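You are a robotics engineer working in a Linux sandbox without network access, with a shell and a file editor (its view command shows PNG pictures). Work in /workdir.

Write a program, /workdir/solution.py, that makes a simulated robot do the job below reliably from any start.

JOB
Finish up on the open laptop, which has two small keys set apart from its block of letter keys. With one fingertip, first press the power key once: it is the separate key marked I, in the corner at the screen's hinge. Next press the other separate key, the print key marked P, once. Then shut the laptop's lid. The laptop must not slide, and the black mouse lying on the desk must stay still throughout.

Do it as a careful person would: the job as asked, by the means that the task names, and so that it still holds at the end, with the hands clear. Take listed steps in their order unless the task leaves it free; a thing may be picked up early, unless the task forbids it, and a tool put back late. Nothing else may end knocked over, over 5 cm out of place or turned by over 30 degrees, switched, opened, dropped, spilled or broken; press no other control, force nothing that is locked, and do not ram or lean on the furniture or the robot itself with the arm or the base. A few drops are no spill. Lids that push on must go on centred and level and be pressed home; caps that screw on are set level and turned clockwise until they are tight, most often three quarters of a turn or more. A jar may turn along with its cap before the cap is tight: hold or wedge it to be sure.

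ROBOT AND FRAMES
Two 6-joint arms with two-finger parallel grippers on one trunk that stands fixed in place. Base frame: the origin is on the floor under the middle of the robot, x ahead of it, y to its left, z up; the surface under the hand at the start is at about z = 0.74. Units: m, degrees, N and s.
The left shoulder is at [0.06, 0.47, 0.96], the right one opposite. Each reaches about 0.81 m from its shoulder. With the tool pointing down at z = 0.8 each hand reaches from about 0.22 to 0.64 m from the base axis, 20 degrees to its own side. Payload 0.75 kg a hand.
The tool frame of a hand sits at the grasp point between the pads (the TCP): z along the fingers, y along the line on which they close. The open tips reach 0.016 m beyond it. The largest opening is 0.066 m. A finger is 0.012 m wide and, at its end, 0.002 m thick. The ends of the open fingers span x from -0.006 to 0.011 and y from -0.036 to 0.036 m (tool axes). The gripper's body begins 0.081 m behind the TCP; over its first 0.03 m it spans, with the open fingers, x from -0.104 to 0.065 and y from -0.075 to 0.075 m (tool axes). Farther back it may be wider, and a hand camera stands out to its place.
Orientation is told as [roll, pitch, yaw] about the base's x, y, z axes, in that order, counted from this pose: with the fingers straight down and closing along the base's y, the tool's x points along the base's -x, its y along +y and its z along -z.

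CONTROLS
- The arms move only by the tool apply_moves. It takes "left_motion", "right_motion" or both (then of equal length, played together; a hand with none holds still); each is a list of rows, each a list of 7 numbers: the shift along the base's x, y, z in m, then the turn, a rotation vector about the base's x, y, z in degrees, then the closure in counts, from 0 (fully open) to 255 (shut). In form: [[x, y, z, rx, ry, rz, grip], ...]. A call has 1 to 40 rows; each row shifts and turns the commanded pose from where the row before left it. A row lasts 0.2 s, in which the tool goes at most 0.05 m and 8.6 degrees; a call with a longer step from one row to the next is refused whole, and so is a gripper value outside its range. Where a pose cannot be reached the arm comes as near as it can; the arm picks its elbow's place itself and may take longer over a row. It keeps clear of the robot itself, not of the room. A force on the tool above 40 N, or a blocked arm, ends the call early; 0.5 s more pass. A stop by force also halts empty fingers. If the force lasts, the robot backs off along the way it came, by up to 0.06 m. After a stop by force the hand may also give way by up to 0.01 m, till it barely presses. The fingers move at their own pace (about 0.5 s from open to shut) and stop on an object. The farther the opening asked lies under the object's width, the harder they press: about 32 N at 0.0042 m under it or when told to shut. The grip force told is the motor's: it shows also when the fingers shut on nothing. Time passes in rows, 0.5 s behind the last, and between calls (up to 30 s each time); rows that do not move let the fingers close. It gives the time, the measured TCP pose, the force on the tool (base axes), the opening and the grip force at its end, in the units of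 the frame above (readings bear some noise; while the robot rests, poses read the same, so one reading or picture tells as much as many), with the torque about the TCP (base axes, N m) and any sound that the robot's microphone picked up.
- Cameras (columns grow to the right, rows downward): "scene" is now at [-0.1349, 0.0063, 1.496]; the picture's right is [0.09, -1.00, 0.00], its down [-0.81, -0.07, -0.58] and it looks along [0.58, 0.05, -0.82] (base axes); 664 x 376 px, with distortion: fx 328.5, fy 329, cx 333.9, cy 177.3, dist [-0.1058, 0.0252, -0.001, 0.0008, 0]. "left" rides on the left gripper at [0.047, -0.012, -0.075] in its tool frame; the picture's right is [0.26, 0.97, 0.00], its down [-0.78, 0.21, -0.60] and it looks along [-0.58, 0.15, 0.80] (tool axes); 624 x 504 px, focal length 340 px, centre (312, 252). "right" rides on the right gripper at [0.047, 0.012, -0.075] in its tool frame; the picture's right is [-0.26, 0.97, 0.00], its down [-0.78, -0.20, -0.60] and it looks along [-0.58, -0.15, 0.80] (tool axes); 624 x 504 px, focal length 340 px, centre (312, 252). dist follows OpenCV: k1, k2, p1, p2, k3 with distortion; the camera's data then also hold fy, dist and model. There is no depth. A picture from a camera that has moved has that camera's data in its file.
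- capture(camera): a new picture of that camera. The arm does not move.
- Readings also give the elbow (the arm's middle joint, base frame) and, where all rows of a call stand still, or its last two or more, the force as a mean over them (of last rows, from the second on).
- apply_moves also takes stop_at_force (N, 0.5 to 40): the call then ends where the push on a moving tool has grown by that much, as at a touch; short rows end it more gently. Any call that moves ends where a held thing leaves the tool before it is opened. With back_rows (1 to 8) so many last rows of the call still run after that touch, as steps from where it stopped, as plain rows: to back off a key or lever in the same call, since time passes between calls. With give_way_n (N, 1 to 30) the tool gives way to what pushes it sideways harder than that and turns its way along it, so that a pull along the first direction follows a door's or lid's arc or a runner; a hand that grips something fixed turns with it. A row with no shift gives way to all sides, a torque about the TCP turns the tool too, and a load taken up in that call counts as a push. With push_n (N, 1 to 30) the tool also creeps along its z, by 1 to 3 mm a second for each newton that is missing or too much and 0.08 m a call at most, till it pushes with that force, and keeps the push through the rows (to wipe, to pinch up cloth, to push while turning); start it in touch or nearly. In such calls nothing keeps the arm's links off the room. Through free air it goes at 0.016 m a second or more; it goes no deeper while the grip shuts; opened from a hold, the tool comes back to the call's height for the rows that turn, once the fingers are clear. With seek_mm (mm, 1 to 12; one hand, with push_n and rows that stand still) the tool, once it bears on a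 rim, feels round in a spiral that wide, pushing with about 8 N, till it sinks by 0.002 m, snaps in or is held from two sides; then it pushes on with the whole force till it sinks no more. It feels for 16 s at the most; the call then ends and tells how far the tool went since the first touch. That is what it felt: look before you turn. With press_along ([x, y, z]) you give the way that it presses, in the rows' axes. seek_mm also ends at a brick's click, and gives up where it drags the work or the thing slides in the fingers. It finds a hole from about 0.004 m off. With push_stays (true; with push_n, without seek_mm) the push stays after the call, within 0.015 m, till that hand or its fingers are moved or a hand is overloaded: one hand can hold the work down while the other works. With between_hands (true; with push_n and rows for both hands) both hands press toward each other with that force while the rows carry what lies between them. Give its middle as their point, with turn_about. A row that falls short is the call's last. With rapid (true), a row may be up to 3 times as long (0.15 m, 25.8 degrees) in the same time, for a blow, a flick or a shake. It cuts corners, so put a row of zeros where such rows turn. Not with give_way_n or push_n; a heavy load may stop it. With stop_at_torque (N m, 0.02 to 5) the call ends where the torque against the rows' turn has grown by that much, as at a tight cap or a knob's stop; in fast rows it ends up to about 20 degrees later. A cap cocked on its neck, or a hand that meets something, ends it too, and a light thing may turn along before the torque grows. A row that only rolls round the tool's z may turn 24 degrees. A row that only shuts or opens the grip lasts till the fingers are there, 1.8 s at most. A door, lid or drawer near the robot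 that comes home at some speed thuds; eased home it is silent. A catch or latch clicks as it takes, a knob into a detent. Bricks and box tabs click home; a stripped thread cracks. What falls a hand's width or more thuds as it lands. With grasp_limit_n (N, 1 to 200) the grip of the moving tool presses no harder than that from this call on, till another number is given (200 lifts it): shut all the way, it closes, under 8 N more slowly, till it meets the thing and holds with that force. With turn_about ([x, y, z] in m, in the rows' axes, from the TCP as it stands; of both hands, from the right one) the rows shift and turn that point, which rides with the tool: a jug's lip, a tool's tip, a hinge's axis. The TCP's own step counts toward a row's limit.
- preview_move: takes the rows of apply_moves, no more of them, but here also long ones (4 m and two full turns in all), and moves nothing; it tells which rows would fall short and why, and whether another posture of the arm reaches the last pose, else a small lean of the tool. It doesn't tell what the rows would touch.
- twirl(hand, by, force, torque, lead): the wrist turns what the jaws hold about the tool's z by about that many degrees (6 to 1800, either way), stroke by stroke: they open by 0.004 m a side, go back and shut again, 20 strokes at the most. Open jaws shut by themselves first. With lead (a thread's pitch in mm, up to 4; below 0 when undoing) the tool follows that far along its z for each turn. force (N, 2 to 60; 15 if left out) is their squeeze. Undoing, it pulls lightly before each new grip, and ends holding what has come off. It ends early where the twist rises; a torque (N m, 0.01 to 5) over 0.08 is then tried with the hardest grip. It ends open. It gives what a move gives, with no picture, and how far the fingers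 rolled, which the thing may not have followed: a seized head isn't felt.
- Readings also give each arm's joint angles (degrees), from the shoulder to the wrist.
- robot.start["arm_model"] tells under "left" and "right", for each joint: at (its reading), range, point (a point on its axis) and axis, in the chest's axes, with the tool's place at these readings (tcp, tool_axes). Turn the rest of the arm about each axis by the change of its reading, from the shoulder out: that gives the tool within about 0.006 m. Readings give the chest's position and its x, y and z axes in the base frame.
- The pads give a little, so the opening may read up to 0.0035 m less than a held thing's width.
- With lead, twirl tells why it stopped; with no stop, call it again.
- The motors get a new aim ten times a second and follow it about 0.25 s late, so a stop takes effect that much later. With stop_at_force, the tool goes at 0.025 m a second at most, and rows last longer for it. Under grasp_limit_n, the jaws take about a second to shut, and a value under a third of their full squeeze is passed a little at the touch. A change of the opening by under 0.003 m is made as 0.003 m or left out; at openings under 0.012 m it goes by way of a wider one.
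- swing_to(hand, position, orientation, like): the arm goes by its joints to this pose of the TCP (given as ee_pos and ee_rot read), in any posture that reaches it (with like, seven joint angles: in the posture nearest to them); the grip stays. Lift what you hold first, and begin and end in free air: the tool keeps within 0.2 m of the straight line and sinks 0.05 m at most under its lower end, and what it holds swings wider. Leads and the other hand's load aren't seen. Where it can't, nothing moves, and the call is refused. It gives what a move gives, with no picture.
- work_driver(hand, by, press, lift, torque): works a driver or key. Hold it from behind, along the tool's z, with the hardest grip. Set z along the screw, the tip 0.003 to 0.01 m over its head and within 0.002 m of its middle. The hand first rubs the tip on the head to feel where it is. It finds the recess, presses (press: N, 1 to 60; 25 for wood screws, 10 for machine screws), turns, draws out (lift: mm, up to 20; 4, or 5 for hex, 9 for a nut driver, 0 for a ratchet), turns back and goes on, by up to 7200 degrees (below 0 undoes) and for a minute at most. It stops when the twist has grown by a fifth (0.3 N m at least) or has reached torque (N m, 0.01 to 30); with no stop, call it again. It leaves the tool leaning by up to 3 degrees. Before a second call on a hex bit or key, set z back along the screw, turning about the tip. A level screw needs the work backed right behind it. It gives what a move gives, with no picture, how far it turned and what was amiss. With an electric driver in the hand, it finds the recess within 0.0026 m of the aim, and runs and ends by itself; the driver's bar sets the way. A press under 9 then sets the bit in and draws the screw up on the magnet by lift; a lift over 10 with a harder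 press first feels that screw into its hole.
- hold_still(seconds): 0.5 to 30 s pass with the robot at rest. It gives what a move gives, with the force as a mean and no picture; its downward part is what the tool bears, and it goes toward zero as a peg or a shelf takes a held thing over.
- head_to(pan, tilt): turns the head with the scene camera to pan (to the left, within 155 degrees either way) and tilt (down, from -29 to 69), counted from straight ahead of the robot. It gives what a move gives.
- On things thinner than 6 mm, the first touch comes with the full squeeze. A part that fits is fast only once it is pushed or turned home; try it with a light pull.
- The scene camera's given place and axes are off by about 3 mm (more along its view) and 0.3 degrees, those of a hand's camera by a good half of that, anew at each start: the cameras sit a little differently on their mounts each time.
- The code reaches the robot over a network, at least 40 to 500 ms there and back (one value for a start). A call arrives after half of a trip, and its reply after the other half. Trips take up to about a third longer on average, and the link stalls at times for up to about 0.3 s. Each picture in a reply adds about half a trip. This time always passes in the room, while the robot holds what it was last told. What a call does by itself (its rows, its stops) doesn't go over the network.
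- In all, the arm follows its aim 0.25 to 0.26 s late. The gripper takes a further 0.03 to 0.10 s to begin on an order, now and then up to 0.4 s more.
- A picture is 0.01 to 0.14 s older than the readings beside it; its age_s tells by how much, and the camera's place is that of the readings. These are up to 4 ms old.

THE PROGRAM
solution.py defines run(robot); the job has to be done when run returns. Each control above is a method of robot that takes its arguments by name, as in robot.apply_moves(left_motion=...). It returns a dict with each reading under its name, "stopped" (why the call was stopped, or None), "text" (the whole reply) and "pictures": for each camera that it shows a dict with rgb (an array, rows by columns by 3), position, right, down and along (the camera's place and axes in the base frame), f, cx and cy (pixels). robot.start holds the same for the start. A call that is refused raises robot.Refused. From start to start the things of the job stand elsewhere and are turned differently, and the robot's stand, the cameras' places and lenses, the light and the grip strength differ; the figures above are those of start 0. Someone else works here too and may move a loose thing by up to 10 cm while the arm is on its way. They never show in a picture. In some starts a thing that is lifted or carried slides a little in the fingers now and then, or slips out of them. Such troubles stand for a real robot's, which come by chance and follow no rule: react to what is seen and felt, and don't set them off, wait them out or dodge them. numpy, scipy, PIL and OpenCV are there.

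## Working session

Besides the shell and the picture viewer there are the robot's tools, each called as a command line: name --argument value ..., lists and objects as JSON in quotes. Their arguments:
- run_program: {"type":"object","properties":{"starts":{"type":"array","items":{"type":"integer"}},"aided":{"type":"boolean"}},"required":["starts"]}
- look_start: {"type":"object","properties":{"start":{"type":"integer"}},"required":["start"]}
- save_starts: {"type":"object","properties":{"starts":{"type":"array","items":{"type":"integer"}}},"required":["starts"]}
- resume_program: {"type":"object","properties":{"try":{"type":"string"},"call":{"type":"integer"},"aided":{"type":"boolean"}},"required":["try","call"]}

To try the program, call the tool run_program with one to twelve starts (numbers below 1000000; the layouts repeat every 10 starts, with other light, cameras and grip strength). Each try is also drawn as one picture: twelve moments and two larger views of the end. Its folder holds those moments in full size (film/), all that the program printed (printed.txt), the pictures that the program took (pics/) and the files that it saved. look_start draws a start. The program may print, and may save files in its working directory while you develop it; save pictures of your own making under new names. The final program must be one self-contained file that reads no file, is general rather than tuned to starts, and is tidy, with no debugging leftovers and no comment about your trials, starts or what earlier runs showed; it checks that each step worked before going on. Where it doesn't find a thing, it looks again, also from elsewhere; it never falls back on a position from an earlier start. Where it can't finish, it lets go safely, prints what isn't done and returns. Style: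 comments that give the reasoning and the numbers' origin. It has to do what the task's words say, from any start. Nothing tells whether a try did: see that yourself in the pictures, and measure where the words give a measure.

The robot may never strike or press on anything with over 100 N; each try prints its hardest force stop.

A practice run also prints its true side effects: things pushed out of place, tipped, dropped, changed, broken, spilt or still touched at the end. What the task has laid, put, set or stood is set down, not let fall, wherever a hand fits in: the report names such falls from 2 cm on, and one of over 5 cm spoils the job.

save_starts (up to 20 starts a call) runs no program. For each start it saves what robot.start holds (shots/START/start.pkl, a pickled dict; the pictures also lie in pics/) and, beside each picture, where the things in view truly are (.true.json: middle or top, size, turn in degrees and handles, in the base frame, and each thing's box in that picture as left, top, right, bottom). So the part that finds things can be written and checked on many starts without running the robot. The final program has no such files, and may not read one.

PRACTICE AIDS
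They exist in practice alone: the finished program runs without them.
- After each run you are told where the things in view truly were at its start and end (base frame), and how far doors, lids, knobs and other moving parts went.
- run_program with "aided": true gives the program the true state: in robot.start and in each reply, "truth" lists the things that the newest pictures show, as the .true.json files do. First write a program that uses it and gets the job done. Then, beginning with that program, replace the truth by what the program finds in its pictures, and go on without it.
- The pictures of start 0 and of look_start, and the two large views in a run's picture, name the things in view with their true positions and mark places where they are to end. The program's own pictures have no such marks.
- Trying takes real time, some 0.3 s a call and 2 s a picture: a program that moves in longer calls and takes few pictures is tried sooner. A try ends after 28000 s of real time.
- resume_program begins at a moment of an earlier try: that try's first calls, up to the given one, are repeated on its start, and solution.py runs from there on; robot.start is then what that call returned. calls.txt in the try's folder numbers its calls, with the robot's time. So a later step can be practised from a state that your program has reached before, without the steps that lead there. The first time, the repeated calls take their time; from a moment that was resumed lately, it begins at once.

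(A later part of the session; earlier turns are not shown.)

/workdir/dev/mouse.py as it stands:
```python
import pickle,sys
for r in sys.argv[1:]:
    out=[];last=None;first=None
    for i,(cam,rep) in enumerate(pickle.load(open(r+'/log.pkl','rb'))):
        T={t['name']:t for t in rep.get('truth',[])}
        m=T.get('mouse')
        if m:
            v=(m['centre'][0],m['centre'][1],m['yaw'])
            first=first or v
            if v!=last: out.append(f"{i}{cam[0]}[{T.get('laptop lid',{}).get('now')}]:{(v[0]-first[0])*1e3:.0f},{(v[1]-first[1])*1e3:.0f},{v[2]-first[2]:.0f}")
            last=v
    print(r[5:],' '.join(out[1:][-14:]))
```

```bash
cd /workdir; wc dev/main.py dev/wrap.py; cat dev/main.py
```

```text
  698  4464 34579 dev/main.py
   56   294  2466 dev/wrap.py
  754  4758 37045 total
"""Press a laptop's power key, then its print key, then shut its lid.

The scene camera finds the laptop to a few millimetres.  The arms' readings are
off by more than a key is wide, so each hand is then guided by its own camera,
which takes its true place from the white glyphs on the keys.  One fingertip of
the right hand presses the keys; one hand takes the lid's edge between its open
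fingers and leads it down.

Lengths are in metres, angles in degrees, poses are 4x4 matrices.  The laptop's
frame has its origin in the middle of the deck, x toward the hinge, y to the
user's left and z up.
"""
import cv2
import numpy as np
from numpy.linalg import inv, norm
from scipy.ndimage import map_coordinates
from scipy.optimize import least_squares
from scipy.spatial import cKDTree
from scipy.spatial.transform import Rotation

# The laptop's build, in its own frame.  Where it stands is found from pictures.
DECK_Z = 0.759  # desk at 0.74, plus the mat, plus a 16 mm body
HALF_DEPTH, HALF_WIDTH = 0.122, 0.172
HINGE = np.array([0.119, 0.0, 0.005])
LID_LENGTH, LID_THICKNESS = 0.238, 0.0075
POWER_KEY = np.array([0.092, -0.150, 0.003])  # the middles of the keys' tops
PRINT_KEY = np.array([0.0303, -0.150, 0.003])
LETTERS = [[0.0733 - 0.022 * row, 0.1486 - 0.0045 * row - 0.0234 * col, -0.001]
           for row, count in enumerate((10, 9, 9, 7)) for col in range(count)]
GLYPHS = np.array(LETTERS + [POWER_KEY, PRINT_KEY])

# The open finger on the tool's +y side: the end of its outline as the hand's
# camera sees it, and the point of it that touches things (tool axes).
FINGER = np.array([[10.5, 50.0, -5.0], [8.1, 33.9, 16.6], [-2.2, 33.6, 15.8], [-10.6, 36.1, -5.0]]) / 1000
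FINGERTIP = np.array([-0.001, 0.0345, 0.016])
FINGERS_DOWN = np.diag([-1.0, 1.0, -1.0])
UP = np.array([0.0, 0.0, 1.0])

# How far the glyphs may lie from where a hand's camera expects them: 6 degrees
# of error in the readings at 0.4 m, plus some millimetres; and, once the camera
# has been located, less than the pitch of the keys.
FIRST_SIGHT, FOLLOWING = 0.07, 0.018
ATTEMPTS = 4  # at each step of the job


class Trouble(Exception):
    """Something is not as it should be; the step has to begin anew."""


# ---------------------------------------------------------------- geometry

def pose(rotation=np.eye(3), position=(0, 0, 0)):
    matrix = np.eye(4)
    matrix[:3, :3], matrix[:3, 3] = rotation, position
    return matrix


def turn(axes, degrees):
    return Rotation.from_euler(axes, degrees, degrees=True).as_matrix()


def spin(vector):
    """The rotation by a rotation vector in radians."""
    return Rotation.from_rotvec(vector).as_matrix()


def carry(frame, points):
    return np.asarray(points, float) @ frame[:3, :3].T + frame[:3, 3]


def shifted(frame, shift):
    return pose(frame[:3, :3], frame[:3, 3] + shift)


def placed(rotation, point, where):
    """The pose of that rotation which puts the tool's `point` at `where`."""
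    return pose(rotation, where - rotation @ point)


def on_lid(angle, radius, y, behind=LID_THICKNESS):
    """Points of the lid's back, in the laptop's frame; angle 0 is shut."""
    c, s = np.cos(np.radians(angle)), np.sin(np.radians(angle))
    return HINGE + np.stack(np.broadcast_arrays(behind * s - radius * c, y, behind * c + radius * s), -1)


# ---------------------------------------------------------------- pictures

def camera_pose(picture):
    axes = np.array([picture["right"], picture["down"], picture["along"]]).T
    return pose(Rotation.from_matrix(axes).as_matrix(), picture["position"])


def project(picture, camera, points):
    """The pixels at which a camera in that pose shows the points (OpenCV's lens model)."""
    local = carry(inv(camera), points)
    depth = np.maximum(local[..., 2], 1e-3)
    x, y = np.clip(local[..., 0] / depth, -2, 2), np.clip(local[..., 1] / depth, -2, 2)
    k1, k2, p1, p2, k3 = picture.get("dist", (0,) * 5)
    r2 = x * x + y * y
    k = 1 + r2 * (k1 + r2 * (k2 + r2 * k3))
    u = x * k + 2 * p1 * x * y + p2 * (r2 + 2 * x * x)
    v = y * k + 2 * p2 * x * y + p1 * (r2 + 2 * y * y)
    return np.stack([picture["f"] * u + picture["cx"] - 0.5,
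                     picture.get("fy", picture["f"]) * v + picture["cy"] - 0.5], -1)


def plan_view(picture, camera, image, xs, ys):
    """The image redrawn as if the plane z = 0 were seen from straight above."""
    x, y = np.meshgrid(xs, ys, indexing="ij")
    pixels = project(picture, camera, np.stack([x, y, 0 * x], -1)).astype(np.float32)
    return cv2.remap(image.astype(np.float32), pixels[..., 0], pixels[..., 1], cv2.INTER_LINEAR)


def brightness(picture):
    """Logarithmic, so that contrasts don't depend on the light; the 20 keeps grain out of the blacks."""
    return np.log(picture["rgb"].max(2).astype(np.float32) + 20)


def sample(image, pixels):
    return map_coordinates(image, [pixels[..., 1], pixels[..., 0]], order=1, cval=np.nan)


def search_desk(picture, around, span, yaws, cell):
    """The best (score, yaw, frame) of a dark slab with a block of light glyphs, within span of around."""
    # The slab's front face shows as 7 mm more of it; the side of the hinge is
    # left out, since the dark screen rises there.
    xs = np.arange(-HALF_DEPTH - 0.03, HALF_DEPTH - 0.005, cell)
    ys = np.arange(-HALF_WIDTH - 0.02, HALF_WIDTH + 0.02, cell)
    x, y = np.meshgrid(xs, ys, indexing="ij")

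    def detail(image):
        """Keeps what has about the size of a glyph."""
        return cv2.GaussianBlur(image, (0, 0), 0.002 / cell) - cv2.GaussianBlur(image, (0, 0), 0.009 / cell)

    outside = np.maximum(-HALF_DEPTH - 0.007 - x, abs(y) - HALF_WIDTH)
    slab = np.clip(outside / cell + 0.5, 0, 1).astype(np.float32)
    dots = sum(np.exp(-((x - gx) ** 2 + (y - gy) ** 2) / (2 * 0.004 ** 2)) for gx, gy, _ in GLYPHS)
    (top, bottom), (left, right) = np.searchsorted(xs, [-0.01, 0.09]), np.searchsorted(ys, [-0.16, 0.16])
    dots = detail(dots.astype(np.float32))[top:bottom, left:right]

    n = int(span / cell)
    wide_x, wide_y = (v[0] + cell * np.arange(-n, len(v) + n) for v in (xs, ys))
    image, found = brightness(picture), []
    for yaw in yaws:
        frame = pose(turn("z", yaw), around)
        plan = plan_view(picture, inv(frame) @ camera_pose(picture), image, wide_x, wide_y)
        block = detail(plan)[top:bottom + 2 * n, left:right + 2 * n]
        score = (cv2.matchTemplate(plan, slab, cv2.TM_CCOEFF_NORMED)
                 + cv2.matchTemplate(block, dots, cv2.TM_CCOEFF_NORMED)) / 2
        row, col = np.unravel_index(score.argmax(), score.shape)
        found.append((score.max(), yaw, frame @ pose(position=[(row - n) * cell, (col - n) * cell, 0])))
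    return max(found, key=lambda entry: entry[0])


def lid_angle_in(picture, camera, angles, skew, clear=True):
    """That one of the angles at which the lid's dark edge stands against the lighter room, or None."""
    # The edge may run askew, by `skew` degrees at its ends, since the camera's pose is uncertain.
    ys = np.linspace(-0.16, 0.16, 80)
    trials = angles[:, None, None] + np.arange(-skew, skew + 0.1, 0.5)[:, None] * ys / 0.16
    edge, beyond = (project(picture, camera, on_lid(trials + more, LID_LENGTH, ys)) for more in (0, 1))
    across = (edge[..., -1:, ::-1] - edge[..., :1, ::-1]) * [1, -1]
    across = across * ((beyond - edge) * across).sum(-1, keepdims=True)
    across *= 2 / np.maximum(norm(across, axis=-1, keepdims=True), 1e-9)
    # Saturating, so that only a step along most of the edge counts.
    image = np.where(clear, brightness(picture), np.nan)
    step = np.tanh(sample(image, edge + across) - sample(image, edge - across))
    scores = (np.nansum(step, -1) / np.maximum(np.isfinite(step).sum(-1), 20)).max(1)
    return angles[scores.argmax()] if scores.max() > 0.3 else None


def open_laptop_in(picture):
    """The laptop's frame and its lid's angle if the scene picture shows it open, else None."""
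    # Coarsely over all that the arms reach, then finely.  A dark slab without
    # the glyphs can score one half at most.
    _, yaw, frame = search_desk(picture, [0.42, 0.0, DECK_Z], 0.35, range(-45, 46, 3), 0.004)
    score, _, frame = search_desk(picture, frame[:3, 3], 0.012, yaw + np.arange(-2.5, 2.6, 0.5), 0.001)
    # Under 65 degrees the lid hides the keys from a hand above them.
    angle = lid_angle_in(picture, inv(frame) @ camera_pose(picture), np.arange(65, 135, 0.5), skew=2)
    return (frame, angle) if score > 0.65 and angle is not None else None


def finger_outlines(picture, mount):
    return [project(picture, mount, FINGER * [1, side, 1]) for side in (-1, 1)]


def clear_of_fingers(picture, mount):
    """True at the pixels that the hand's own fingers don't cover."""
    mask = np.zeros(picture["rgb"].shape[:2], np.uint8)
    for upper, a, b, lower in finger_outlines(picture, mount):
        corners = np.array([a + 20 * (upper - a), a, b, b + 20 * (lower - b)]).astype(np.int32)
        cv2.fillPoly(mask, [corners], 1)
    return cv2.dilate(mask, np.ones((7, 7), np.uint8)) == 0


def fit_mount(pictures, mount):
    """Shifts a hand camera's given place until the fingers' outlines fit those in its pictures."""
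    # The dark fingers stay put while the background changes, so the brightest
    # of several pictures shows their whole outline.
    picture = pictures[0]
    image = cv2.GaussianBlur(np.max([p["rgb"].max(2) for p in pictures], 0).astype(np.float32), (0, 0), 1.0)
    points, outward = [], []
    for side, outline in zip((-1, 1), finger_outlines(picture, mount)):
        corners = FINGER * [1, side, 1]
        for i in range(3):
            along = (outline[i + 1] - outline[i]) / norm(outline[i + 1] - outline[i])
            points += list(np.linspace(corners[i], corners[i + 1], 14)[2:-2])
            outward += [side * np.array([-along[1], along[0]])] * 10
    # Over three times the mount's stated error in steps of 1 mm, then in steps of 0.2 mm.
    for span, count, width in ((0.009, 19, 3.0), (0.001, 11, 1.0)):
        shifts = np.stack(np.meshgrid(*[np.linspace(-span, span, count)] * 3), -1).reshape(-1, 1, 3)
        pixels, across = project(picture, mount, points - shifts), width * np.array(outward)
        contrast = (sample(image, pixels + across) - sample(image, pixels - across)).mean(1)
        mount = shifted(mount, shifts[contrast.argmax(), 0])
    return mount


def find_marks(picture, camera, clear, margin):
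    """The middles of light marks of a glyph's size (4 to 16 mm) on the deck's plane."""
    cell = 0.0005
    xs = np.arange(-0.01 - margin, 0.105 + margin, cell)
    ys = np.arange(-0.165 - margin, 0.165 + margin, cell)
    grey = plan_view(picture, camera, picture["rgb"].mean(2), xs, ys)
    seen = plan_view(picture, camera, clear, xs, ys) > 0.99
    if not seen.any():
        return np.empty((0, 3))
    grey = cv2.GaussianBlur(np.where(seen, grey, np.median(grey[seen])), (0, 0), 0.8)
    seen = cv2.erode(seen.astype(np.uint8), np.ones((3, 3), np.uint8)) > 0
    # An opening wider than any stroke leaves the ground; a mark is half again as bright.
    ground = cv2.blur(cv2.morphologyEx(grey, cv2.MORPH_OPEN, np.ones((17, 17), np.uint8)), (5, 5))
    lift = (grey - ground) / (ground + 15)
    _, labels, boxes, _ = cv2.connectedComponentsWithStats((lift > 0.3).astype(np.uint8))
    marks = []
    for label, (col, row, width, height, area) in enumerate(boxes):
        box = np.s_[row:row + height, col:col + width]
        if label == 0 or not (8 <= height <= 32 and width <= 32 and area >= 12):
            continue
        mark = np.where(labels[box] == label, lift[box], 0)
        if mark.max() < 0.5 or not seen[box][mark > 0].all():
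            continue
        # Glyphs are centred on their keys by their boxes, not by their ink.
        rows, cols = np.nonzero(mark > 0.5 * np.percentile(mark[mark > 0], 90))
        marks.append([xs[row] + cell * (rows.min() + rows.max()) / 2,
                      ys[col] + cell * (cols.min() + cols.max()) / 2, 0.0])
    return np.array(marks).reshape(-1, 3)


def pair_glyphs(picture, camera, pixels, gate):
    """The glyphs that have a mark within gate (m) of them, and those marks' pixels."""
    gap, nearest = cKDTree(pixels).query(project(picture, camera, GLYPHS))
    glyphs = np.nonzero(gap * abs(carry(inv(camera), GLYPHS)[:, 2]) / picture["f"] < gate)[0]
    return glyphs, pixels[nearest[glyphs]]


def fit_camera(picture, start, points, pixels, stiffness):
    """The pose that shows points at pixels; a turn from start costs stiffness pixels a radian."""
    def moved(v):
        return pose(spin(v[:3]) @ start[:3, :3], start[:3, 3] + v[3:])

    def misses(v):
        return np.r_[(project(picture, moved(v), points) - pixels).ravel(), stiffness * v[:3]]

    return moved(least_squares(misses, np.zeros(6), loss="soft_l1", x_scale=[1, 1, 1, 0.15, 0.15, 0.15]).x)


def settle_camera(picture, camera, pixels, stiffness):
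    """Pairs and fits by turns, from a third of the keys' pitch down; gives the pose and the glyphs that fit."""
    fitted = camera
    for gate in (0.008, 0.005, 0.002):
        glyphs, seen = pair_glyphs(picture, fitted, pixels, gate)
        if len(glyphs) < 4:
            return camera, glyphs[:0]
        fitted = fit_camera(picture, camera, GLYPHS[glyphs], seen, stiffness)
    return fitted, pair_glyphs(picture, fitted, pixels, 0.0015)[0]


def glyphs_in_view(picture, camera, clear):
    corners = GLYPHS[:, None] + 0.007 * np.array([[1, 1, 0], [1, -1, 0], [-1, 1, 0], [-1, -1, 0]])
    return sample(clear.astype(float), project(picture, camera, corners)).min(1) > 0.99


def locate_camera(picture, guess, clear, reach):
    """A hand camera's true pose in the laptop's frame, or None if the glyphs aren't within reach of the guess."""
    marks = find_marks(picture, guess, clear, reach)
    if len(marks) < 4:
        return None
    # Any mark may be any glyph.  The letters form a grid, so shifts by a whole
    # key score nearly as well as the right one: the best six are fitted in full.
    first = reach > FOLLOWING
    tree, guesses = cKDTree(marks[:, :2]), []
    for yaw in range(-9, 10, 3) if first else [0]:
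        model = (GLYPHS @ turn("z", yaw).T)[:, :2]
        shifts = (marks[:, None, :2] - model).reshape(-1, 2)
        shifts = shifts[norm(shifts, axis=1) < reach]
        scores = np.exp(-(tree.query(model + shifts[:, None])[0] / 0.005) ** 2).sum(1)
        guesses += [(score, yaw, shift) for score, shift in zip(scores, shifts)]
    pixels, taken, fits = project(picture, guess, marks), [], [(None, [])]
    for _, yaw, shift in sorted(guesses, key=lambda entry: -entry[0]):
        if len(taken) < 6 and all(norm(shift - other) > 0.012 for other in taken):
            taken.append(shift)
            start = inv(pose(turn("z", yaw), [*shift, 0])) @ guess
            fits.append(settle_camera(picture, start, pixels, 10 if first else 60))
    camera, glyphs = max(fits, key=lambda fit: len(fit[1]))
< truncated lines 307-399 >
...gh over the desk and out of the scene camera's way."""
        return pose(turn("z", yaw) @ FINGERS_DOWN, self.shoulder + [0.18, -0.16 * self.sign, 0.16])

    def park(self):
        """Straight up until the fingers are above an upright lid, then aside."""
        raised = shifted(self.aim, UP * max(0.0, DECK_Z + LID_LENGTH + 0.08 - self.aim[2, 3]))
        # The right wrist may be round by half a turn, and has to unwind the way it came.
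        yaw = Rotation.from_matrix(self.aim[:3, :3] @ FINGERS_DOWN).as_euler("zyx", degrees=True)[0]
        yaw = (yaw + 135) % 360 - 135 if self.side == "right" else yaw
        self.move(raised, self.park_pose(yaw / 2), self.park_pose(), roughly=True)
        # Rows are relative, so whatever one fell short by would stay; this call is absolute.
        self.take_readings(self.robot.swing_to(hand=self.side, position=self.aim[:3, 3].tolist(), orientation=[0, 0, 0],
                                               like=self.robot.start[f"{self.side}_joint angles"]))
        self.parked = True


class Guide:
    """Knows where a hand truly is in the laptop's frame, and steers one of its fingertips there."""

    def __init__(self, hand, laptop, fingertip):
        self.hand, self.laptop, self.fingertip = hand, laptop, fingertip
        self.mount = hand.mount  # where the camera truly sits on the tool
        # What the readings are off by.  The turn is mostly the wrist's and rides
        # with the tool, so it is kept apart from the fingertip's shift.
        self.tilt, self.shift = np.eye(3), np.zeros(3)

    def tool(self):
        read = inv(self.laptop) @ self.hand.read
        return placed(read[:3, :3] @ self.tilt, self.fingertip, carry(read, self.fingertip) + self.shift)

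    def camera(self):
        return self.tool() @ self.mount

    def tip(self):
        return carry(self.tool(), self.fingertip)

    def look(self, reach=FOLLOWING):
        """Takes a picture and renews the corrections; the laptop is lost if the glyphs don't fit."""
        picture = self.hand.picture()
        clear = clear_of_fingers(picture, self.mount)
        # Close to the deck few glyphs may be in view; over so short a way the readings will do.
        if self.tip()[2] > 0.03 or glyphs_in_view(picture, self.camera(), clear).sum() >= 6:
            camera = locate_camera(picture, self.camera(), clear, reach)
            if camera is None:
                raise Trouble("the keys are not where they were last seen")
            tool = camera @ inv(self.mount)
            self.tilt = self.tilt @ self.tool()[:3, :3].T @ tool[:3, :3]
            self.shift = self.shift + carry(tool, self.fingertip) - self.tip()
        return picture

    def aim_for(self, where, rotation=None):
        """The command that takes the fingertip to `where`, if the arm trails it as it does now."""
        axes, aim = self.laptop[:3, :3], self.hand.aim
        change = np.eye(3) if rotation is None else axes @ rotation @ self.tool()[:3, :3].T @ axes.T
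        return placed(change @ aim[:3, :3], self.fingertip, carry(aim, self.fingertip) + axes @ (where - self.tip()))

    def steer(self, where, rotation=None, reach=FOLLOWING):
        self.hand.move(self.aim_for(where, rotation), step=0.015)
        return self.look(reach)


def glance(robot):
    return open_laptop_in(robot.capture(camera="scene")["pictures"]["scene"])


def find_laptop(robot):
    """Looks with the head as it stands, then to both sides, farther out and straight ahead."""
    for head in (None, (25, 48), (-25, 48), (0, 35), (0, 50)):
        if head:
            robot.head_to(pan=head[0], tilt=head[1])
        if found := glance(robot):
            return found
    raise Trouble("no open laptop is in sight")


def elsewhere(attempt):
    """A shift that gives each new attempt another point of view."""
    return np.array([[0, 0, 0], [-0.02, 0.04, 0], [-0.03, -0.03, 0.02], [0, 0.02, -0.03]][attempt % 4])


# ---------------------------------------------------------------- the keys

# The hand is turned round, so that its slim side faces the screen, leans away
# from the screen by 25 degrees, and is rolled so that the idle finger passes
# 14 mm (66 mm x sin 12) above the letter keys.
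PRESS_TURN = turn("xyz", [12, -25, 12]) @ turn("z", 180) @ FINGERS_DOWN
KEY_TRAVEL = 0.003
# A key that dwells at its switching point may bounce and count twice.  So the
# stroke begins HOVER over the key, which lets the tip gather speed, and its aim
# lies STROKE under the key's top: the travel, 3 mm for error in the tip's
# height, and 10 mm, which the soft joints turn into about 7 N.
HOVER, STROKE = 0.005, 0.016


class KeyPresser:
    """Presses keys with one open finger of the right hand."""

    def __init__(self, hand):
        self.hand = hand
        self.guide = self.lid_angle = None
        self.pressed = set()

    def find_keys(self, attempt):
        """Brings the hand from its parking place to a view of the whole keyboard."""
        hand = self.hand
        laptop, self.lid_angle = find_laptop(hand.robot)
        self.guide = Guide(hand, laptop, FINGERTIP)
        pictures = [hand.picture()]
        for yaw in (45, 90, 135):
            hand.move(hand.park_pose(yaw))
            pictures.append(hand.picture())
        hand.move(laptop @ placed(PRESS_TURN, FINGERTIP, POWER_KEY + [-0.07, 0, 0.27] + elsewhere(attempt)))
        self.guide.mount = fit_mount(pictures + [hand.picture()], hand.mount)
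        self.guide.look(FIRST_SIGHT)

    def hover(self, key):
        """Brings the fingertip just over the key."""
        hand, guide = self.hand, self.guide
        # The upper places lie back from the screen.  The last steps all go down,
        # so that the joints' slack is taken up before the stroke.
        guide.steer(key + [-0.04, 0, 0.14], PRESS_TURN, FIRST_SIGHT)
        bottom, offset = key - KEY_TRAVEL * UP, np.zeros(3)
        for _ in range(4):
            guide.steer(key + [-0.012, 0, 0.075], PRESS_TURN)
            # A nod runs aslant, so it sets out beside the key, from 21 mm over the end of its travel.
            for above in (0.027, 0.010, 0.0):
                slant = guide.laptop[:3, :3].T @ hand.nod_direction()
                guide.steer(bottom + slant * 0.021 + UP * above - offset)
            hand.nod(*np.linspace(0, key[2] + HOVER - guide.tip()[2], 6)[1:])
            guide.look()
            gap = guide.tip() - bottom
            miss = gap - slant * gap[2]
            if norm(miss) < 0.0035 and HOVER / 2 < gap[2] - KEY_TRAVEL < 2 * HOVER:  # a quarter of the key's width
                return
            offset += miss / 2  # the other half is chance
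            hand.nod(0.035, 0.055)
        raise Trouble("the fingertip does not come to rest over the key")

    def press(self, name, key, attempt):
        """One stroke; a key that has answered is never pressed again, whatever happens afterward."""
        if name in self.pressed:
            return
        hand = self.hand
        if hand.parked:
            self.find_keys(attempt)
        before = hand.clicks
        try:
            self.hover(key)
            hand.nod(key[2] - STROKE - self.guide.tip()[2])
            hand.nod(0.035, 0.055)  # the shoulder's friction swallows about 20 mm of a reversal
        finally:
            if hand.clicks > before:
                self.pressed.add(name)
            if hand.clicks > before + 1:
                print(f"The {name} key clicked {hand.clicks - before} times in its one stroke.")
        if key is POWER_KEY:
            if screen_is_lit(hand.picture(), self.guide.camera(), self.lid_angle):
                self.pressed.add(name)
            elif name in self.pressed:
                print("The power key clicked, but the screen is dark.")
        if name not in self.pressed:
            raise Trouble(f"the {name} key did not answer")


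# ---------------------------------------------------------------- the lid

# The lid's edge rides between the open fingers, and only the far fingertip bears
# on it.  Nothing is gripped, so an error in the arc cannot drag the laptop.
# Meanwhile the fingertip slides toward the hinge, so that its friction holds the
# laptop down; sliding outward, it would rock the laptop and shake the mouse.  It
# starts 16 mm inside the edge, a margin for error, and ends 50 mm inside, so
# that the edge passes the near finger with the same margin.
SPIRAL = (30, 110), (LID_LENGTH - 0.050, LID_LENGTH - 0.016)  # angles, and the radii at them
PUSH_Y = 0.10  # toward the hand's own side, for reach; 7 cm of the lid are left beyond it
RUN_UP = 10  # degrees behind the lid, 38 mm there: that puts the edge midway between the fingers
STAND_OFF = 0.11  # drawn back this far, the fingers are well clear of the edge


class LidCloser:
    """Leads the lid down with the hand that is nearer to it."""

    def __init__(self, robot, hands):
        self.robot, self.hands = robot, hands
        self.hand = self.guide = self.lean = self.angle = None

    def tool_at(self, angle, drawn_back=0.0):
        """The pose with the far fingertip on the lid's back at that angle, or drawn back from there."""
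        # The fingers point away from the shoulder for reach, and straight down toward the end.
        axis = np.cross(HINGE - carry(inv(self.guide.laptop), self.hand.shoulder), UP)
        lean = np.radians(self.lean) * np.clip((angle - 20) / 70, 0, 1)
        rotation = spin(axis / norm(axis) * lean) @ turn("z", -90 * self.hand.sign) @ FINGERS_DOWN
        where = on_lid(angle, np.interp(angle, *SPIRAL), PUSH_Y * self.hand.sign)
        return placed(rotation, self.guide.fingertip + [0, 0, drawn_back], where)

    def follow(self, tools, step):
        self.hand.move(*[self.guide.aim_for(carry(tool, self.guide.fingertip), tool[:3, :3]) for tool in tools],
                       step=step)

    def survey(self, attempt):
        """Chooses the hand and its hold, and brings it over the lid's edge by way of a view of the keyboard."""
        laptop, self.angle = find_laptop(self.robot)
        hand = self.hand = min(self.hands, key=lambda hand: norm(hand.shoulder - carry(laptop, HINGE)))
        guide = self.guide = Guide(hand, laptop, FINGERTIP * [1, hand.sign, 1])
        for self.lean in range(15, 41, 5):  # as upright as the arm's length allows
            if all(hand.reaches(laptop @ self.tool_at(self.angle + RUN_UP, back)) for back in (0, STAND_OFF)):
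                break
        # The camera looks inward from beside the fingers, so the hand stands over the keyboard's end.
        view = np.array([-0.01, 0.15 * hand.sign, 0.33]) + elsewhere(attempt)
        hand.move(laptop @ pose(turn("z", -90 * hand.sign) @ FINGERS_DOWN, view))
        guide.look(FIRST_SIGHT)
        self.follow([self.tool_at(self.angle + RUN_UP, STAND_OFF)], 0.03)
        self.follow([self.tool_at(self.angle + RUN_UP, 0.07)], 0.015)
        # The edge has to show between the fingers, which are 8 degrees to either side of it.
        picture = hand.picture()
        if lid_angle_in(picture, guide.camera(), self.angle + np.arange(-8, 8, 0.25), skew=4,
                        clear=clear_of_fingers(picture, guide.mount)) is None:
            raise Trouble("the lid's edge is not under the hand")

    def lead_down(self):
        """Takes the edge between the fingers and follows its arc until the lid is nearly shut."""
        start = self.angle + RUN_UP
        self.follow([self.tool_at(start, 0.07), self.tool_at(start)], 0.012)
        # One degree a row (2 cm/s) until the finger bears on the lid, then two.
        angles = np.r_[np.arange(start, max(6, self.angle - 5), -1.0), np.arange(self.angle - 5, 6, -2.0)]
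        try:
            self.follow([self.tool_at(angle) for angle in angles], 0.02)
        finally:
            x, _, z = self.guide.tip() - HINGE
            self.angle = min(self.angle, np.degrees(np.arctan2(z, -x)))

    def gap(self):
        """The fingertip's height over the back of a shut lid."""
        return self.guide.tip()[2] - HINGE[2] - LID_THICKNESS

    def ease_home(self):
        """Lowers the fingertip, at last by 2 mm (5 N) at a time, until it stalls at the height of a shut lid."""
        hand, free = self.hand, self.hand.force[2]
        for _ in range(20):
            before = self.gap()
            hand.move(shifted(hand.aim, -max(0.002, before / 3) * UP), step=0.002)
            free = min(free, hand.force[2])
            # The height may be out by some millimetres, so the force has to rise as well.
            if before - self.gap() < 0.001 and hand.force[2] > free + 3 and self.gap() < 0.008:
                return
        raise Trouble("the lid does not come home")

    def shut(self, attempt):
        if self.guide is None or glance(self.robot):
            self.survey(attempt)
        else:  # part way down the lid hides the keys; it stands where the finger left it
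            self.follow([self.tool_at(self.angle + RUN_UP, STAND_OFF)], 0.03)
        self.lead_down()
        self.ease_home()
        self.hand.park()
        if glance(self.robot):
            raise Trouble("the laptop is still open")


# ---------------------------------------------------------------- the job

def park_all(robot, hands):
    """Takes the hands clear; tells whether they got there."""
    for hand in hands:
        for _ in range(ATTEMPTS):
            try:
                if not hand.parked:
                    hand.park()
            except (Trouble, robot.Refused) as trouble:
                print(f"Parking the {hand.side} hand: {trouble}.")
    return all(hand.parked for hand in hands)


def persist(robot, hands, name, step):
    """Tries a step until it works, each time anew from the parking places; tells whether it did."""
    for attempt in range(ATTEMPTS):
        try:
            step(attempt)
            return True
        except (Trouble, robot.Refused) as trouble:
            print(f"While trying to {name}: {trouble}.")
            if not park_all(robot, hands):
                break
    return False


def run(robot):
    hands = Hand(robot, "left"), Hand(robot, "right")
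    presser, closer = KeyPresser(hands[1]), LidCloser(robot, hands)

    def shut_lid(attempt):
        if not park_all(robot, hands):
            raise Trouble("a hand is in the lid's way")
        closer.shut(attempt)

    steps = {"press the power key": lambda attempt: presser.press("power", POWER_KEY, attempt),
             "press the print key": lambda attempt: presser.press("print", PRINT_KEY, attempt),
             "shut the lid": shut_lid}
    left_to_do = list(steps)
    if park_all(robot, hands):
        while left_to_do and persist(robot, hands, left_to_do[0], steps[left_to_do[0]]):
            left_to_do.pop(0)
    if not park_all(robot, hands):
        left_to_do.append("take the hands clear")
    print(f"Not done: {', '.join(left_to_do)}." if left_to_do else "Both keys were pressed and the lid is shut.")
```

```bash
cd /workdir; cat dev/wrap.py; cat dev/brief.sh; ls; ls dev
```

```text
# ---- development wrapper
import pickle
np.set_printoptions(precision=1, suppress=True, linewidth=170)
NOTES = []
def note(*a):
    NOTES.append(' '.join(f'{x:.2f}' if isinstance(x, (float, np.floating)) else str(x) for x in a))
class Spy:
    def __init__(s, r):
        s.r = r; s.start = r.start; s.Refused = r.Refused; s.log = []; s.last = r.start
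    def __getattr__(s, n):
        def call(**k):
            rep = getattr(s.r, n)(**k)
            heard = [l for l in rep['text'].split('\n') if l.startswith('heard')]
            if heard: note('   ', heard[0], 'call', len(s.log))
            if rep.get('stopped'): note('STOPPED', rep['stopped'])
            if 'time' in rep: s.last = rep
            if n == 'capture':
                rep['reading'] = {a: b for a, b in s.last.items() if a not in ('pictures', 'truth')}
                s.log.append((k['camera'], rep))
            return rep
        return call
def _tr(robot):
    T = {t['name']: t for t in robot.last.get('truth', [])}
    return 'lid %s' % T.get('laptop lid', {}).get('now') if T else ''
def _after(cls, name, fn):
    old = getattr(cls, name)
    def new(self, *a, **k):
        try: r = old(self, *a, **k)
        except Exception as e: note('EXC in', name, repr(e)); raise
        fn(self, r, *a); return r
    setattr(cls, name, new)
_look = Guide.look
def look(self, reach=FOLLOWING):
    before = self.tip()
    r = _look(self, reach)
    note(f'#{len(self.hand.robot.log)-1} tip', self.tip() * 1e3, 'change', (self.tip() - before) * 1e3, _tr(self.hand.robot))
    return r
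Guide.look = look
_after(KeyPresser, 'hover', lambda s, r, key: note('HOVER', (s.guide.tip() - key) * 1e3, 'rot', Rotation.from_matrix(s.guide.tool()[:3, :3] @ PRESS_TURN.T).as_rotvec(degrees=True)))
def _lid(tag):
    def f(s, r, *a):
        t = s.guide.tip() - HINGE
        note(tag, 'angle', s.angle, 'lean', s.lean, s.hand.side, 'r', norm(t[[0, 2]]) * 1e3, 'ang', np.degrees(np.arctan2(t[2], -t[0])), 'y', t[1] * 1e3, 'h', (t[2] - LID_THICKNESS) * 1e3, s.hand.force, _tr(s.hand.robot))
    return f
for _n in ('survey', 'follow', 'ease_home'): _after(LidCloser, _n, _lid(_n.upper()))
_find = find_laptop
def find_laptop(robot):
    r = _find(robot); note('FOUND', r[0][:3, 3] * 1e3, r[1], _tr(robot)); return r
_run = run
def run(robot):
    spy = Spy(robot)
    try: _run(spy)
    finally:
        pickle.dump(spy.log, open('log.pkl', 'wb')); open('notes.txt', 'w').write('\n'.join(NOTES) + '\n')
for d in runs/$1*; do echo "== $d $(grep -E "HOVER|heard" $d/notes.txt | sed 's/rot.*//; s/call.*//; s/HOVER//; s/ *heard://' | tr '\n' ' ')"; grep -E "FOLLOW|EASE|EXC|STOP" $d/notes.txt | tail -n +3 | sed 's/angle.*left//; s/angle.*right//' | cut -c1-100; done; python dev/mouse.py runs/$1*
dev
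pics
runs
shots
solution.py
start0
a37.py
agg.py
avg.py
ba.py
brief.sh
chk.py
comp.py
comp_006_start0.npy
comp_006_start4.npy
comp_006_start8.npy
comp_007_start1.npy
comp_007_start2.npy
creep.py
e2.py
e3.py
e4.py
e5.py
e6.py
edgepics.py
edges.pkl
edges.py
exp11.py
exp14.py
exp17.py
exp18.py
exp19.py
exp20.py
exp21.py
exp22.py
exp24.py
exp25.py
exp26.py
exp27.py
exp28.py
exp29.py
exp3.py
exp30.py
exp31.py
exp33.py
exp34.py
exp35.py
exp36.py
exp38.py
exp39.py
exp40.py
exp42.py
exp5.py
exp6.py
exp7.py
exp9.py
expbase.py
expbase2.py
fing.py
k2.py
kin.py
lib.py
m2.py
m_left.png
m_right.png
m_scene.png
main.py
main_old.py
main_v2.py
main_v3.py
mk.py
mont.py
mouse.py
n.sh
o.py
par.py
par2.py
plot.py
reach.py
rec.py
rect.py
replay.py
scenes.pkl
seq.py
sheet.py
sing.py
sites.py
st.py
st2.py
sum.py
t.png
t1.py
t2.py
t3.py
t4.py
t5.py
t6.py
tips.py
toy
tr.py
v.py
vis.py
wrap.py
z.py
```

```bash
cd /workdir; sed -n 300,405p dev/main.py
```

```text
            start = inv(pose(turn("z", yaw), [*shift, 0])) @ guess
            fits.append(settle_camera(picture, start, pixels, 10 if first else 60))
    camera, glyphs = max(fits, key=lambda fit: len(fit[1]))
    if len(glyphs) < (20 if first else 4):
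        return None
    # The two separate keys lie off the grid, so they expose a fit that is a key out.
    in_view = glyphs_in_view(picture, camera, clear)
    matched = np.isin(np.arange(len(GLYPHS)), glyphs)
    keys_agree = matched[-2:].any() or not (first or in_view[-2:].any())
    return camera if keys_agree and (matched & in_view).sum() >= 0.7 * in_view.sum() else None


def screen_is_lit(picture, camera, angle):
    """Whether the foot of the screen is brighter than the deck before it; for a hand over the power key."""
    image = brightness(picture)
    screen = on_lid(angle, np.linspace(0.025, 0.06, 8)[:, None], np.linspace(-0.14, 0, 20), behind=0.0)
    deck = np.linspace([0.1, -0.13, 0.0], [0.1, 0.0, 0.0], 20)
    screen, deck = (np.nanmedian(sample(image, project(picture, camera, points))) for points in (screen, deck))
    return screen > deck


# ---------------------------------------------------------------- the arms

class Hand:
    """One arm, its fingers always open.  `aim` is the commanded pose, `read` the pose as its motors tell it."""

    def __init__(self, robot, side):
        self.robot, self.side = robot, side
        self.sign = 1 if side == "left" else -1
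        self.model = robot.start["arm_model"][side]
        self.shoulder = np.add(self.model["point"][1], robot.start["chest position"])
        self.clicks, self.parked = 0, False
        self.take_readings(robot.start)
        self.aim = self.read
        self.mount = inv(self.read) @ camera_pose(robot.start["pictures"][side])

    def take_readings(self, reply):
        self.read = pose(turn("xyz", reply[f"{self.side}_ee_rot"]) @ FINGERS_DOWN, reply[f"{self.side}_ee_pos"])
        self.force = reply[f"{self.side}_wrist_force"]
        self.swivel = reply[f"{self.side}_joint angles"][0]

    def listen(self, reply):
        self.clicks += sum(line.count("click") for line in reply["text"].splitlines() if line.startswith("heard"))

    def picture(self):
        reply = self.robot.capture(camera=self.side)
        self.listen(reply)
        return reply["pictures"][self.side]

    def move(self, *poses, step=0.03, roughly=False):
        """Goes straight through the poses, by at most step and 7.5 degrees a row (the limit is 8.6)."""
        rows, last, self.parked = [], self.aim, False
        for target in poses:
            shift = target[:3, 3] - last[:3, 3]
            twist = Rotation.from_matrix(target[:3, :3] @ last[:3, :3].T).as_rotvec(degrees=True)
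            count = max(1, int(np.ceil(max(norm(shift) / step, norm(twist) / 7.5))))
            rows += [[*(shift / count).tolist(), *(twist / count).tolist(), 0]] * count
            last = target
        for first in range(0, len(rows), 40):
            reply = self.robot.apply_moves(**{f"{self.side}_motion": rows[first:first + 40]})
            self.listen(reply)
            self.take_readings(reply)
            if reply["stopped"] or "out of reach" in reply["text"] and not roughly:
                self.aim = self.read
                raise Trouble(f"the {self.side} arm fell short ({reply['stopped'] or 'out of reach'})")
        self.aim = last

    def shoulder_axis(self):
        """The axis of the second joint, which the first one carries round."""
        first, second = np.array(self.model["axis"][:2])
        return spin(np.radians(self.swivel - self.model["at"][0]) * first) @ second

    def nod_direction(self):
        """The way that the fingertip goes in a nod, for each unit of rise."""
        way = np.cross(self.shoulder_axis(), carry(self.aim, FINGERTIP) - self.shoulder)
        return way / way[2]

    def nod(self, *rises):
        """Brings the fingertip to these heights over its present one, a row each, by the shoulder alone.

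        In a straight move several joints stick and let go by turns, and the tip
        wanders by millimetres.  With one joint moving, it keeps to one line.
        """
        axis = self.shoulder_axis()
        per_metre = axis / np.cross(axis, carry(self.aim, FINGERTIP) - self.shoulder)[2]
        self.move(*[placed(spin(per_metre * rise), self.shoulder, self.shoulder) @ self.aim for rise in rises],
                  step=0.049)

    def reaches(self, tool):
        """Whether the wrist gets there with the elbow bent by 45 degrees; straighter, friction reads as 30 N."""
        _, shoulder, _, elbow, _, wrist, _ = np.array(self.model["point"])
        centre = carry(tool, [0, 0, -norm(wrist - self.model["tcp"])])
        return norm(centre - self.shoulder) < 0.92 * (norm(elbow - shoulder) + norm(wrist - elbow))

    def park_pose(self, yaw=0):
        """Near its own shoulder, high over the desk and out of the scene camera's way."""
        return pose(turn("z", yaw) @ FINGERS_DOWN, self.shoulder + [0.18, -0.16 * self.sign, 0.16])

    def park(self):
        """Straight up until the fingers are above an upright lid, then aside."""
        raised = shifted(self.aim, UP * max(0.0, DECK_Z + LID_LENGTH + 0.08 - self.aim[2, 3]))
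        # The right wrist may be round by half a turn, and has to unwind the way it came.
        yaw = Rotation.from_matrix(self.aim[:3, :3] @ FINGERS_DOWN).as_euler("zyx", degrees=True)[0]
        yaw = (yaw + 135) % 360 - 135 if self.side == "right" else yaw
        self.move(raised, self.park_pose(yaw / 2), self.park_pose(), roughly=True)
        # Rows are relative, so whatever one fell short by would stay; this call is absolute.
```

```bash
cd /workdir; cat dev/exp36.py; cat dev/v.py; cat dev/par2.py; ls runs | tail -30; ls runs/043_start54; cat runs/043_start54/notes.txt | head -40
```

```text
def run(robot):
    hands = left, hand = Hand(robot, "left"), Hand(robot, "right")
    park_all(robot, hands)
    rng = np.random.default_rng(int(robot.start['right_ee_pos'][0] * 1e4))
    def T(n, k='now', d=np.nan): return {t['name']: t for t in robot.last.get('truth', [])}.get(n, {}).get(k, d)
    P = KeyPresser(hand); G = None; troubles = 0; names = list(PLAN); offset = np.zeros(3); H = 0.021
    for k in range(COUNT):
        if troubles > 8: break
        if k % len(names) == 0: rng.shuffle(names)
        sn = names[k % len(names)]; V = PLAN[sn]
        ROT = turn("xyz", V.get('rot', [12, -25, 12])) @ turn("z", 180) @ FINGERS_DOWN
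        key = POWER_KEY + np.r_[V.get('off', [0, 0]), 0] / 1000
        try:
            if G is None:
                hand.park(); P.find_keys(0); G = P.guide; G.steer(key + [-0.04, 0, 0.14], PRESS_TURN, FIRST_SIGHT)
                G.steer(key + [-0.02, 0, 0.09], PRESS_TURN)
            hand.move(G.aim_for(key + [-0.012, 0, 0.075], ROT), step=0.02)
            slant = G.laptop[:3, :3].T @ hand.nod_direction()
            pic = G.steer(key + slant * H + UP * 0.024 - offset)
            lit = int(screen_is_lit(pic, G.camera(), T('laptop lid', d=104)))
            hand.move(G.aim_for(key + slant * H + UP * 0.010 - offset), step=0.015)
            G.steer(key + slant * H - offset)
            robot.log[:] = robot.log[-1:]
            cA = hand.clicks
            for n in range(V.get('nods', 1)):
                if n == 0 or (G.tip() - key)[2] > V['gap'] + 0.002: hand.nod(*np.linspace(0, key[2] + V['gap'] - G.tip()[2], 4)[1:])
            l0, c0, p0, stop = T('laptop lid'), hand.clicks, (G.tip() - POWER_KEY) * 1e3, 0
            k0 = T('laptop power key') * 1e3
            miss = G.tip() - key - slant * ((G.tip() - key)[2] + 0.003); offset += 0.3 * miss
            if norm(miss) < 0.005 and p0[2] > -2:
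                try: hand.nod(*V.get('go', lambda z: [-z - 0.016])((G.tip() - key)[2]))
                except Trouble: stop = 1
            else: sn = 'skip'
            c1, p1 = hand.clicks, (G.tip() - POWER_KEY) * 1e3
            try: hand.nod(0.035, 0.055)
            except Trouble: stop = 2; hand.nod(0.035, 0.055)
            note('PAR', sn, lit, c1 - c0, hand.clicks - c1, stop, l0, T('laptop lid'), *p0, *p1, n, k0, c0 - cA)
            if stop: note('RES stop'); G = None
        except (Trouble, robot.Refused) as e:
            note('RES trouble', sn, str(e)[:100]); G = None; troubles += 1
    hand.park()
COUNT = 132
def to(end): return lambda z: [-z - end / 1000]
PLAN = {f'g{g}e{e}': dict(gap=g / 1000, go=to(e), off=[1.5, 1.5]) for g, e in ((6, 16), (9, 16), (9, 12), (13, 12), (5, 21), (8, 21))}
import sys,glob,numpy as np
def load(pat):
    out=[]
    for f in sorted(glob.glob(pat)):
        L=[l.split() for l in open(f+'/notes.txt') if l.startswith('PAR')]
        for r,q in zip(L,L[1:]):
            if r[1]=='skip': continue
            lit,c,u,stop=map(int,r[2:6]); flip=int(q[2])!=lit
            kind='good' if c+u==1 and flip else 'none' if c+u==0 else 'bad'
            out.append(dict(v=r[1],start=int(f.split('start')[1]),kind=kind,c=c+u,flip=flip,p0=np.array(r[8:11],float),p1=np.array(r[11:14],float),x=[float(a) for a in r[14:]]))
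    return out
if __name__=='__main__':
  np.set_printoptions(precision=1,suppress=True)
  for pat in sys.argv[1:]:
    D=load(f'runs/{pat}*')
    for v in sorted({d['v'] for d in D}):
        E=[d for d in D if d['v']==v]
        print(pat,v,len(E),'bad',sum(d['kind']=='bad' for d in E),'none',sum(d['kind']=='none' for d in E),'p0',np.mean([d['p0'] for d in E],0),np.std([d['p0'] for d in E],0),'p1',np.mean([d['p1'] for d in E],0),np.std([d['p1'] for d in E],0))
    for name,fn,edges in (('p0z',lambda d:d['p0'][2],[-2,1,2,3,4,5,6,7,8,10,13,30]),('p1x',lambda d:d['p1'][0],[-9,-3,-2,-1,0,1,2,3,9]),('p1y',lambda d:d['p1'][1],[-9,-3,-2,-1,0,1,2,3,9]),('p1z',lambda d:d['p1'][2],[-9,-6.5,-6,-5.5,-5,-4.5,-4,-3,9])):
        print(' ',name,' '.join(f"{a}:{sum(d['kind']=='bad' for d in D if a<=fn(d)<b)}+{sum(d['kind']=='none' for d in D if a<=fn(d)<b)}/{sum(a<=fn(d)<b for d in D)}" for a,b in zip(edges,edges[1:])))
039_start49
040_start40
040_start41
040_start49
041_start50
041_start51
041_start52
041_start53
041_start54
041_start55
041_start56
041_start57
041_start58
041_start59
042_start50
042_start51
042_start52
042_start53
042_start54
042_start55
042_start58
042_start59
043_start50
043_start51
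043_start52
043_start53
043_start54
043_start58
043_start59
043_start62
calls.txt
film
film.png
log.pkl
notes.txt
pics
printed.txt
solution.py
FOUND [427.  76. 759.] 99.50 lid 100.2
#6 tip [  17.6 -167.   256.8] change [ -0.7 -11.9  -7.7] lid 100.2
#7 tip [  55.5 -147.8  148.1] change [ 0.9 -3.  -0.8] lid 100.2
#8 tip [  76.8 -153.8   75. ] change [1.  0.4 1.2] lid 100.2
#9 tip [  95.5 -147.    46.3] change [0.5 0.4 0.1] lid 100.2
#10 tip [  99.1 -144.3   36.9] change [ 0.  -0.6  0. ] lid 100.2
#11 tip [  96.8 -147.    21.6] change [0. 0. 0.] lid 100.2
#12 tip [  92.8 -150.9    5.2] change [0. 0. 0.] lid 100.2
#13 tip [  83.9 -147.9   80.4] change [-0.7 -0.1 -0.5] lid 100.2
#14 tip [  91.7 -146.6   69.8] change [ 0.6 -0.4 -0.4] lid 100.2
#15 tip [  96.3 -144.5   33.9] change [0.9 0.1 0.8] lid 100.2
#16 tip [  98.3 -143.6   24.5] change [ 0.3 -0.5  0.3] lid 100.2
#17 tip [  94.7 -149.4    6.4] change [0. 0. 0.] lid 100.2
HOVER [2.7 0.6 3.4] rot [ 0.5 -0.9 -0.5]
    heard: click, click call 18
#19 tip [  -4.1 -144.5  153.4] change [-2.1 -0.5 -1.1] lid 100.4
#20 tip [  17.1 -147.7  101.7] change [ 1.8 -0.8 -0.2] lid 100.4
#21 tip [  30.9 -151.5   43.8] change [ 1.  -0.4  0.9] lid 100.4
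#22 tip [  34.1 -148.6   29.5] change [ 0.2 -0.   0.4] lid 100.4
#23 tip [  35.  -147.2   21.8] change [ 0.2 -0.3  0.8] lid 100.4
#24 tip [  33.1 -149.     8.6] change [-0.2 -0.4 -0.1] lid 100.4
HOVER [2.8 1.  5.6] rot [ 0.1 -0.2 -1. ]
    heard: click call 25
FOUND [426.  76. 759.] 101.00 lid 101.2
#26 tip [ 25.  147.8 308.7] change [ 0.9 -0.9  0.5] lid 101.2
FOLLOW angle 101.00 lean 30 left r 304.32 ang 98.22 y 133.83 h 293.70 [0.6, -1.7, 5.5] lid 101.2
FOLLOW angle 101.00 lean 30 left r 271.80 ang 103.07 y 125.41 h 257.26 [2.2, -0.7, 6.1] lid 101.2
SURVEY angle 101.00 lean 30 left r 271.80 ang 103.07 y 125.41 h 257.26 [2.2, -0.7, 6.1] lid 101.2
FOLLOW angle 101.00 lean 30 left r 215.22 ang 112.59 y 100.34 h 191.20 [-15.8, 9.1, -1.3] lid 101.2
FOLLOW angle 101.00 lean 30 left r 187.43 ang 13.59 y 98.42 h 36.54 [1.7, -1.1, 6.5] lid 10.9
EASE_HOME angle 13.59 lean 30 left r 183.65 ang 2.56 y 98.49 h 0.70 [-1.2, 1.4, 9.6] lid -0.0
```

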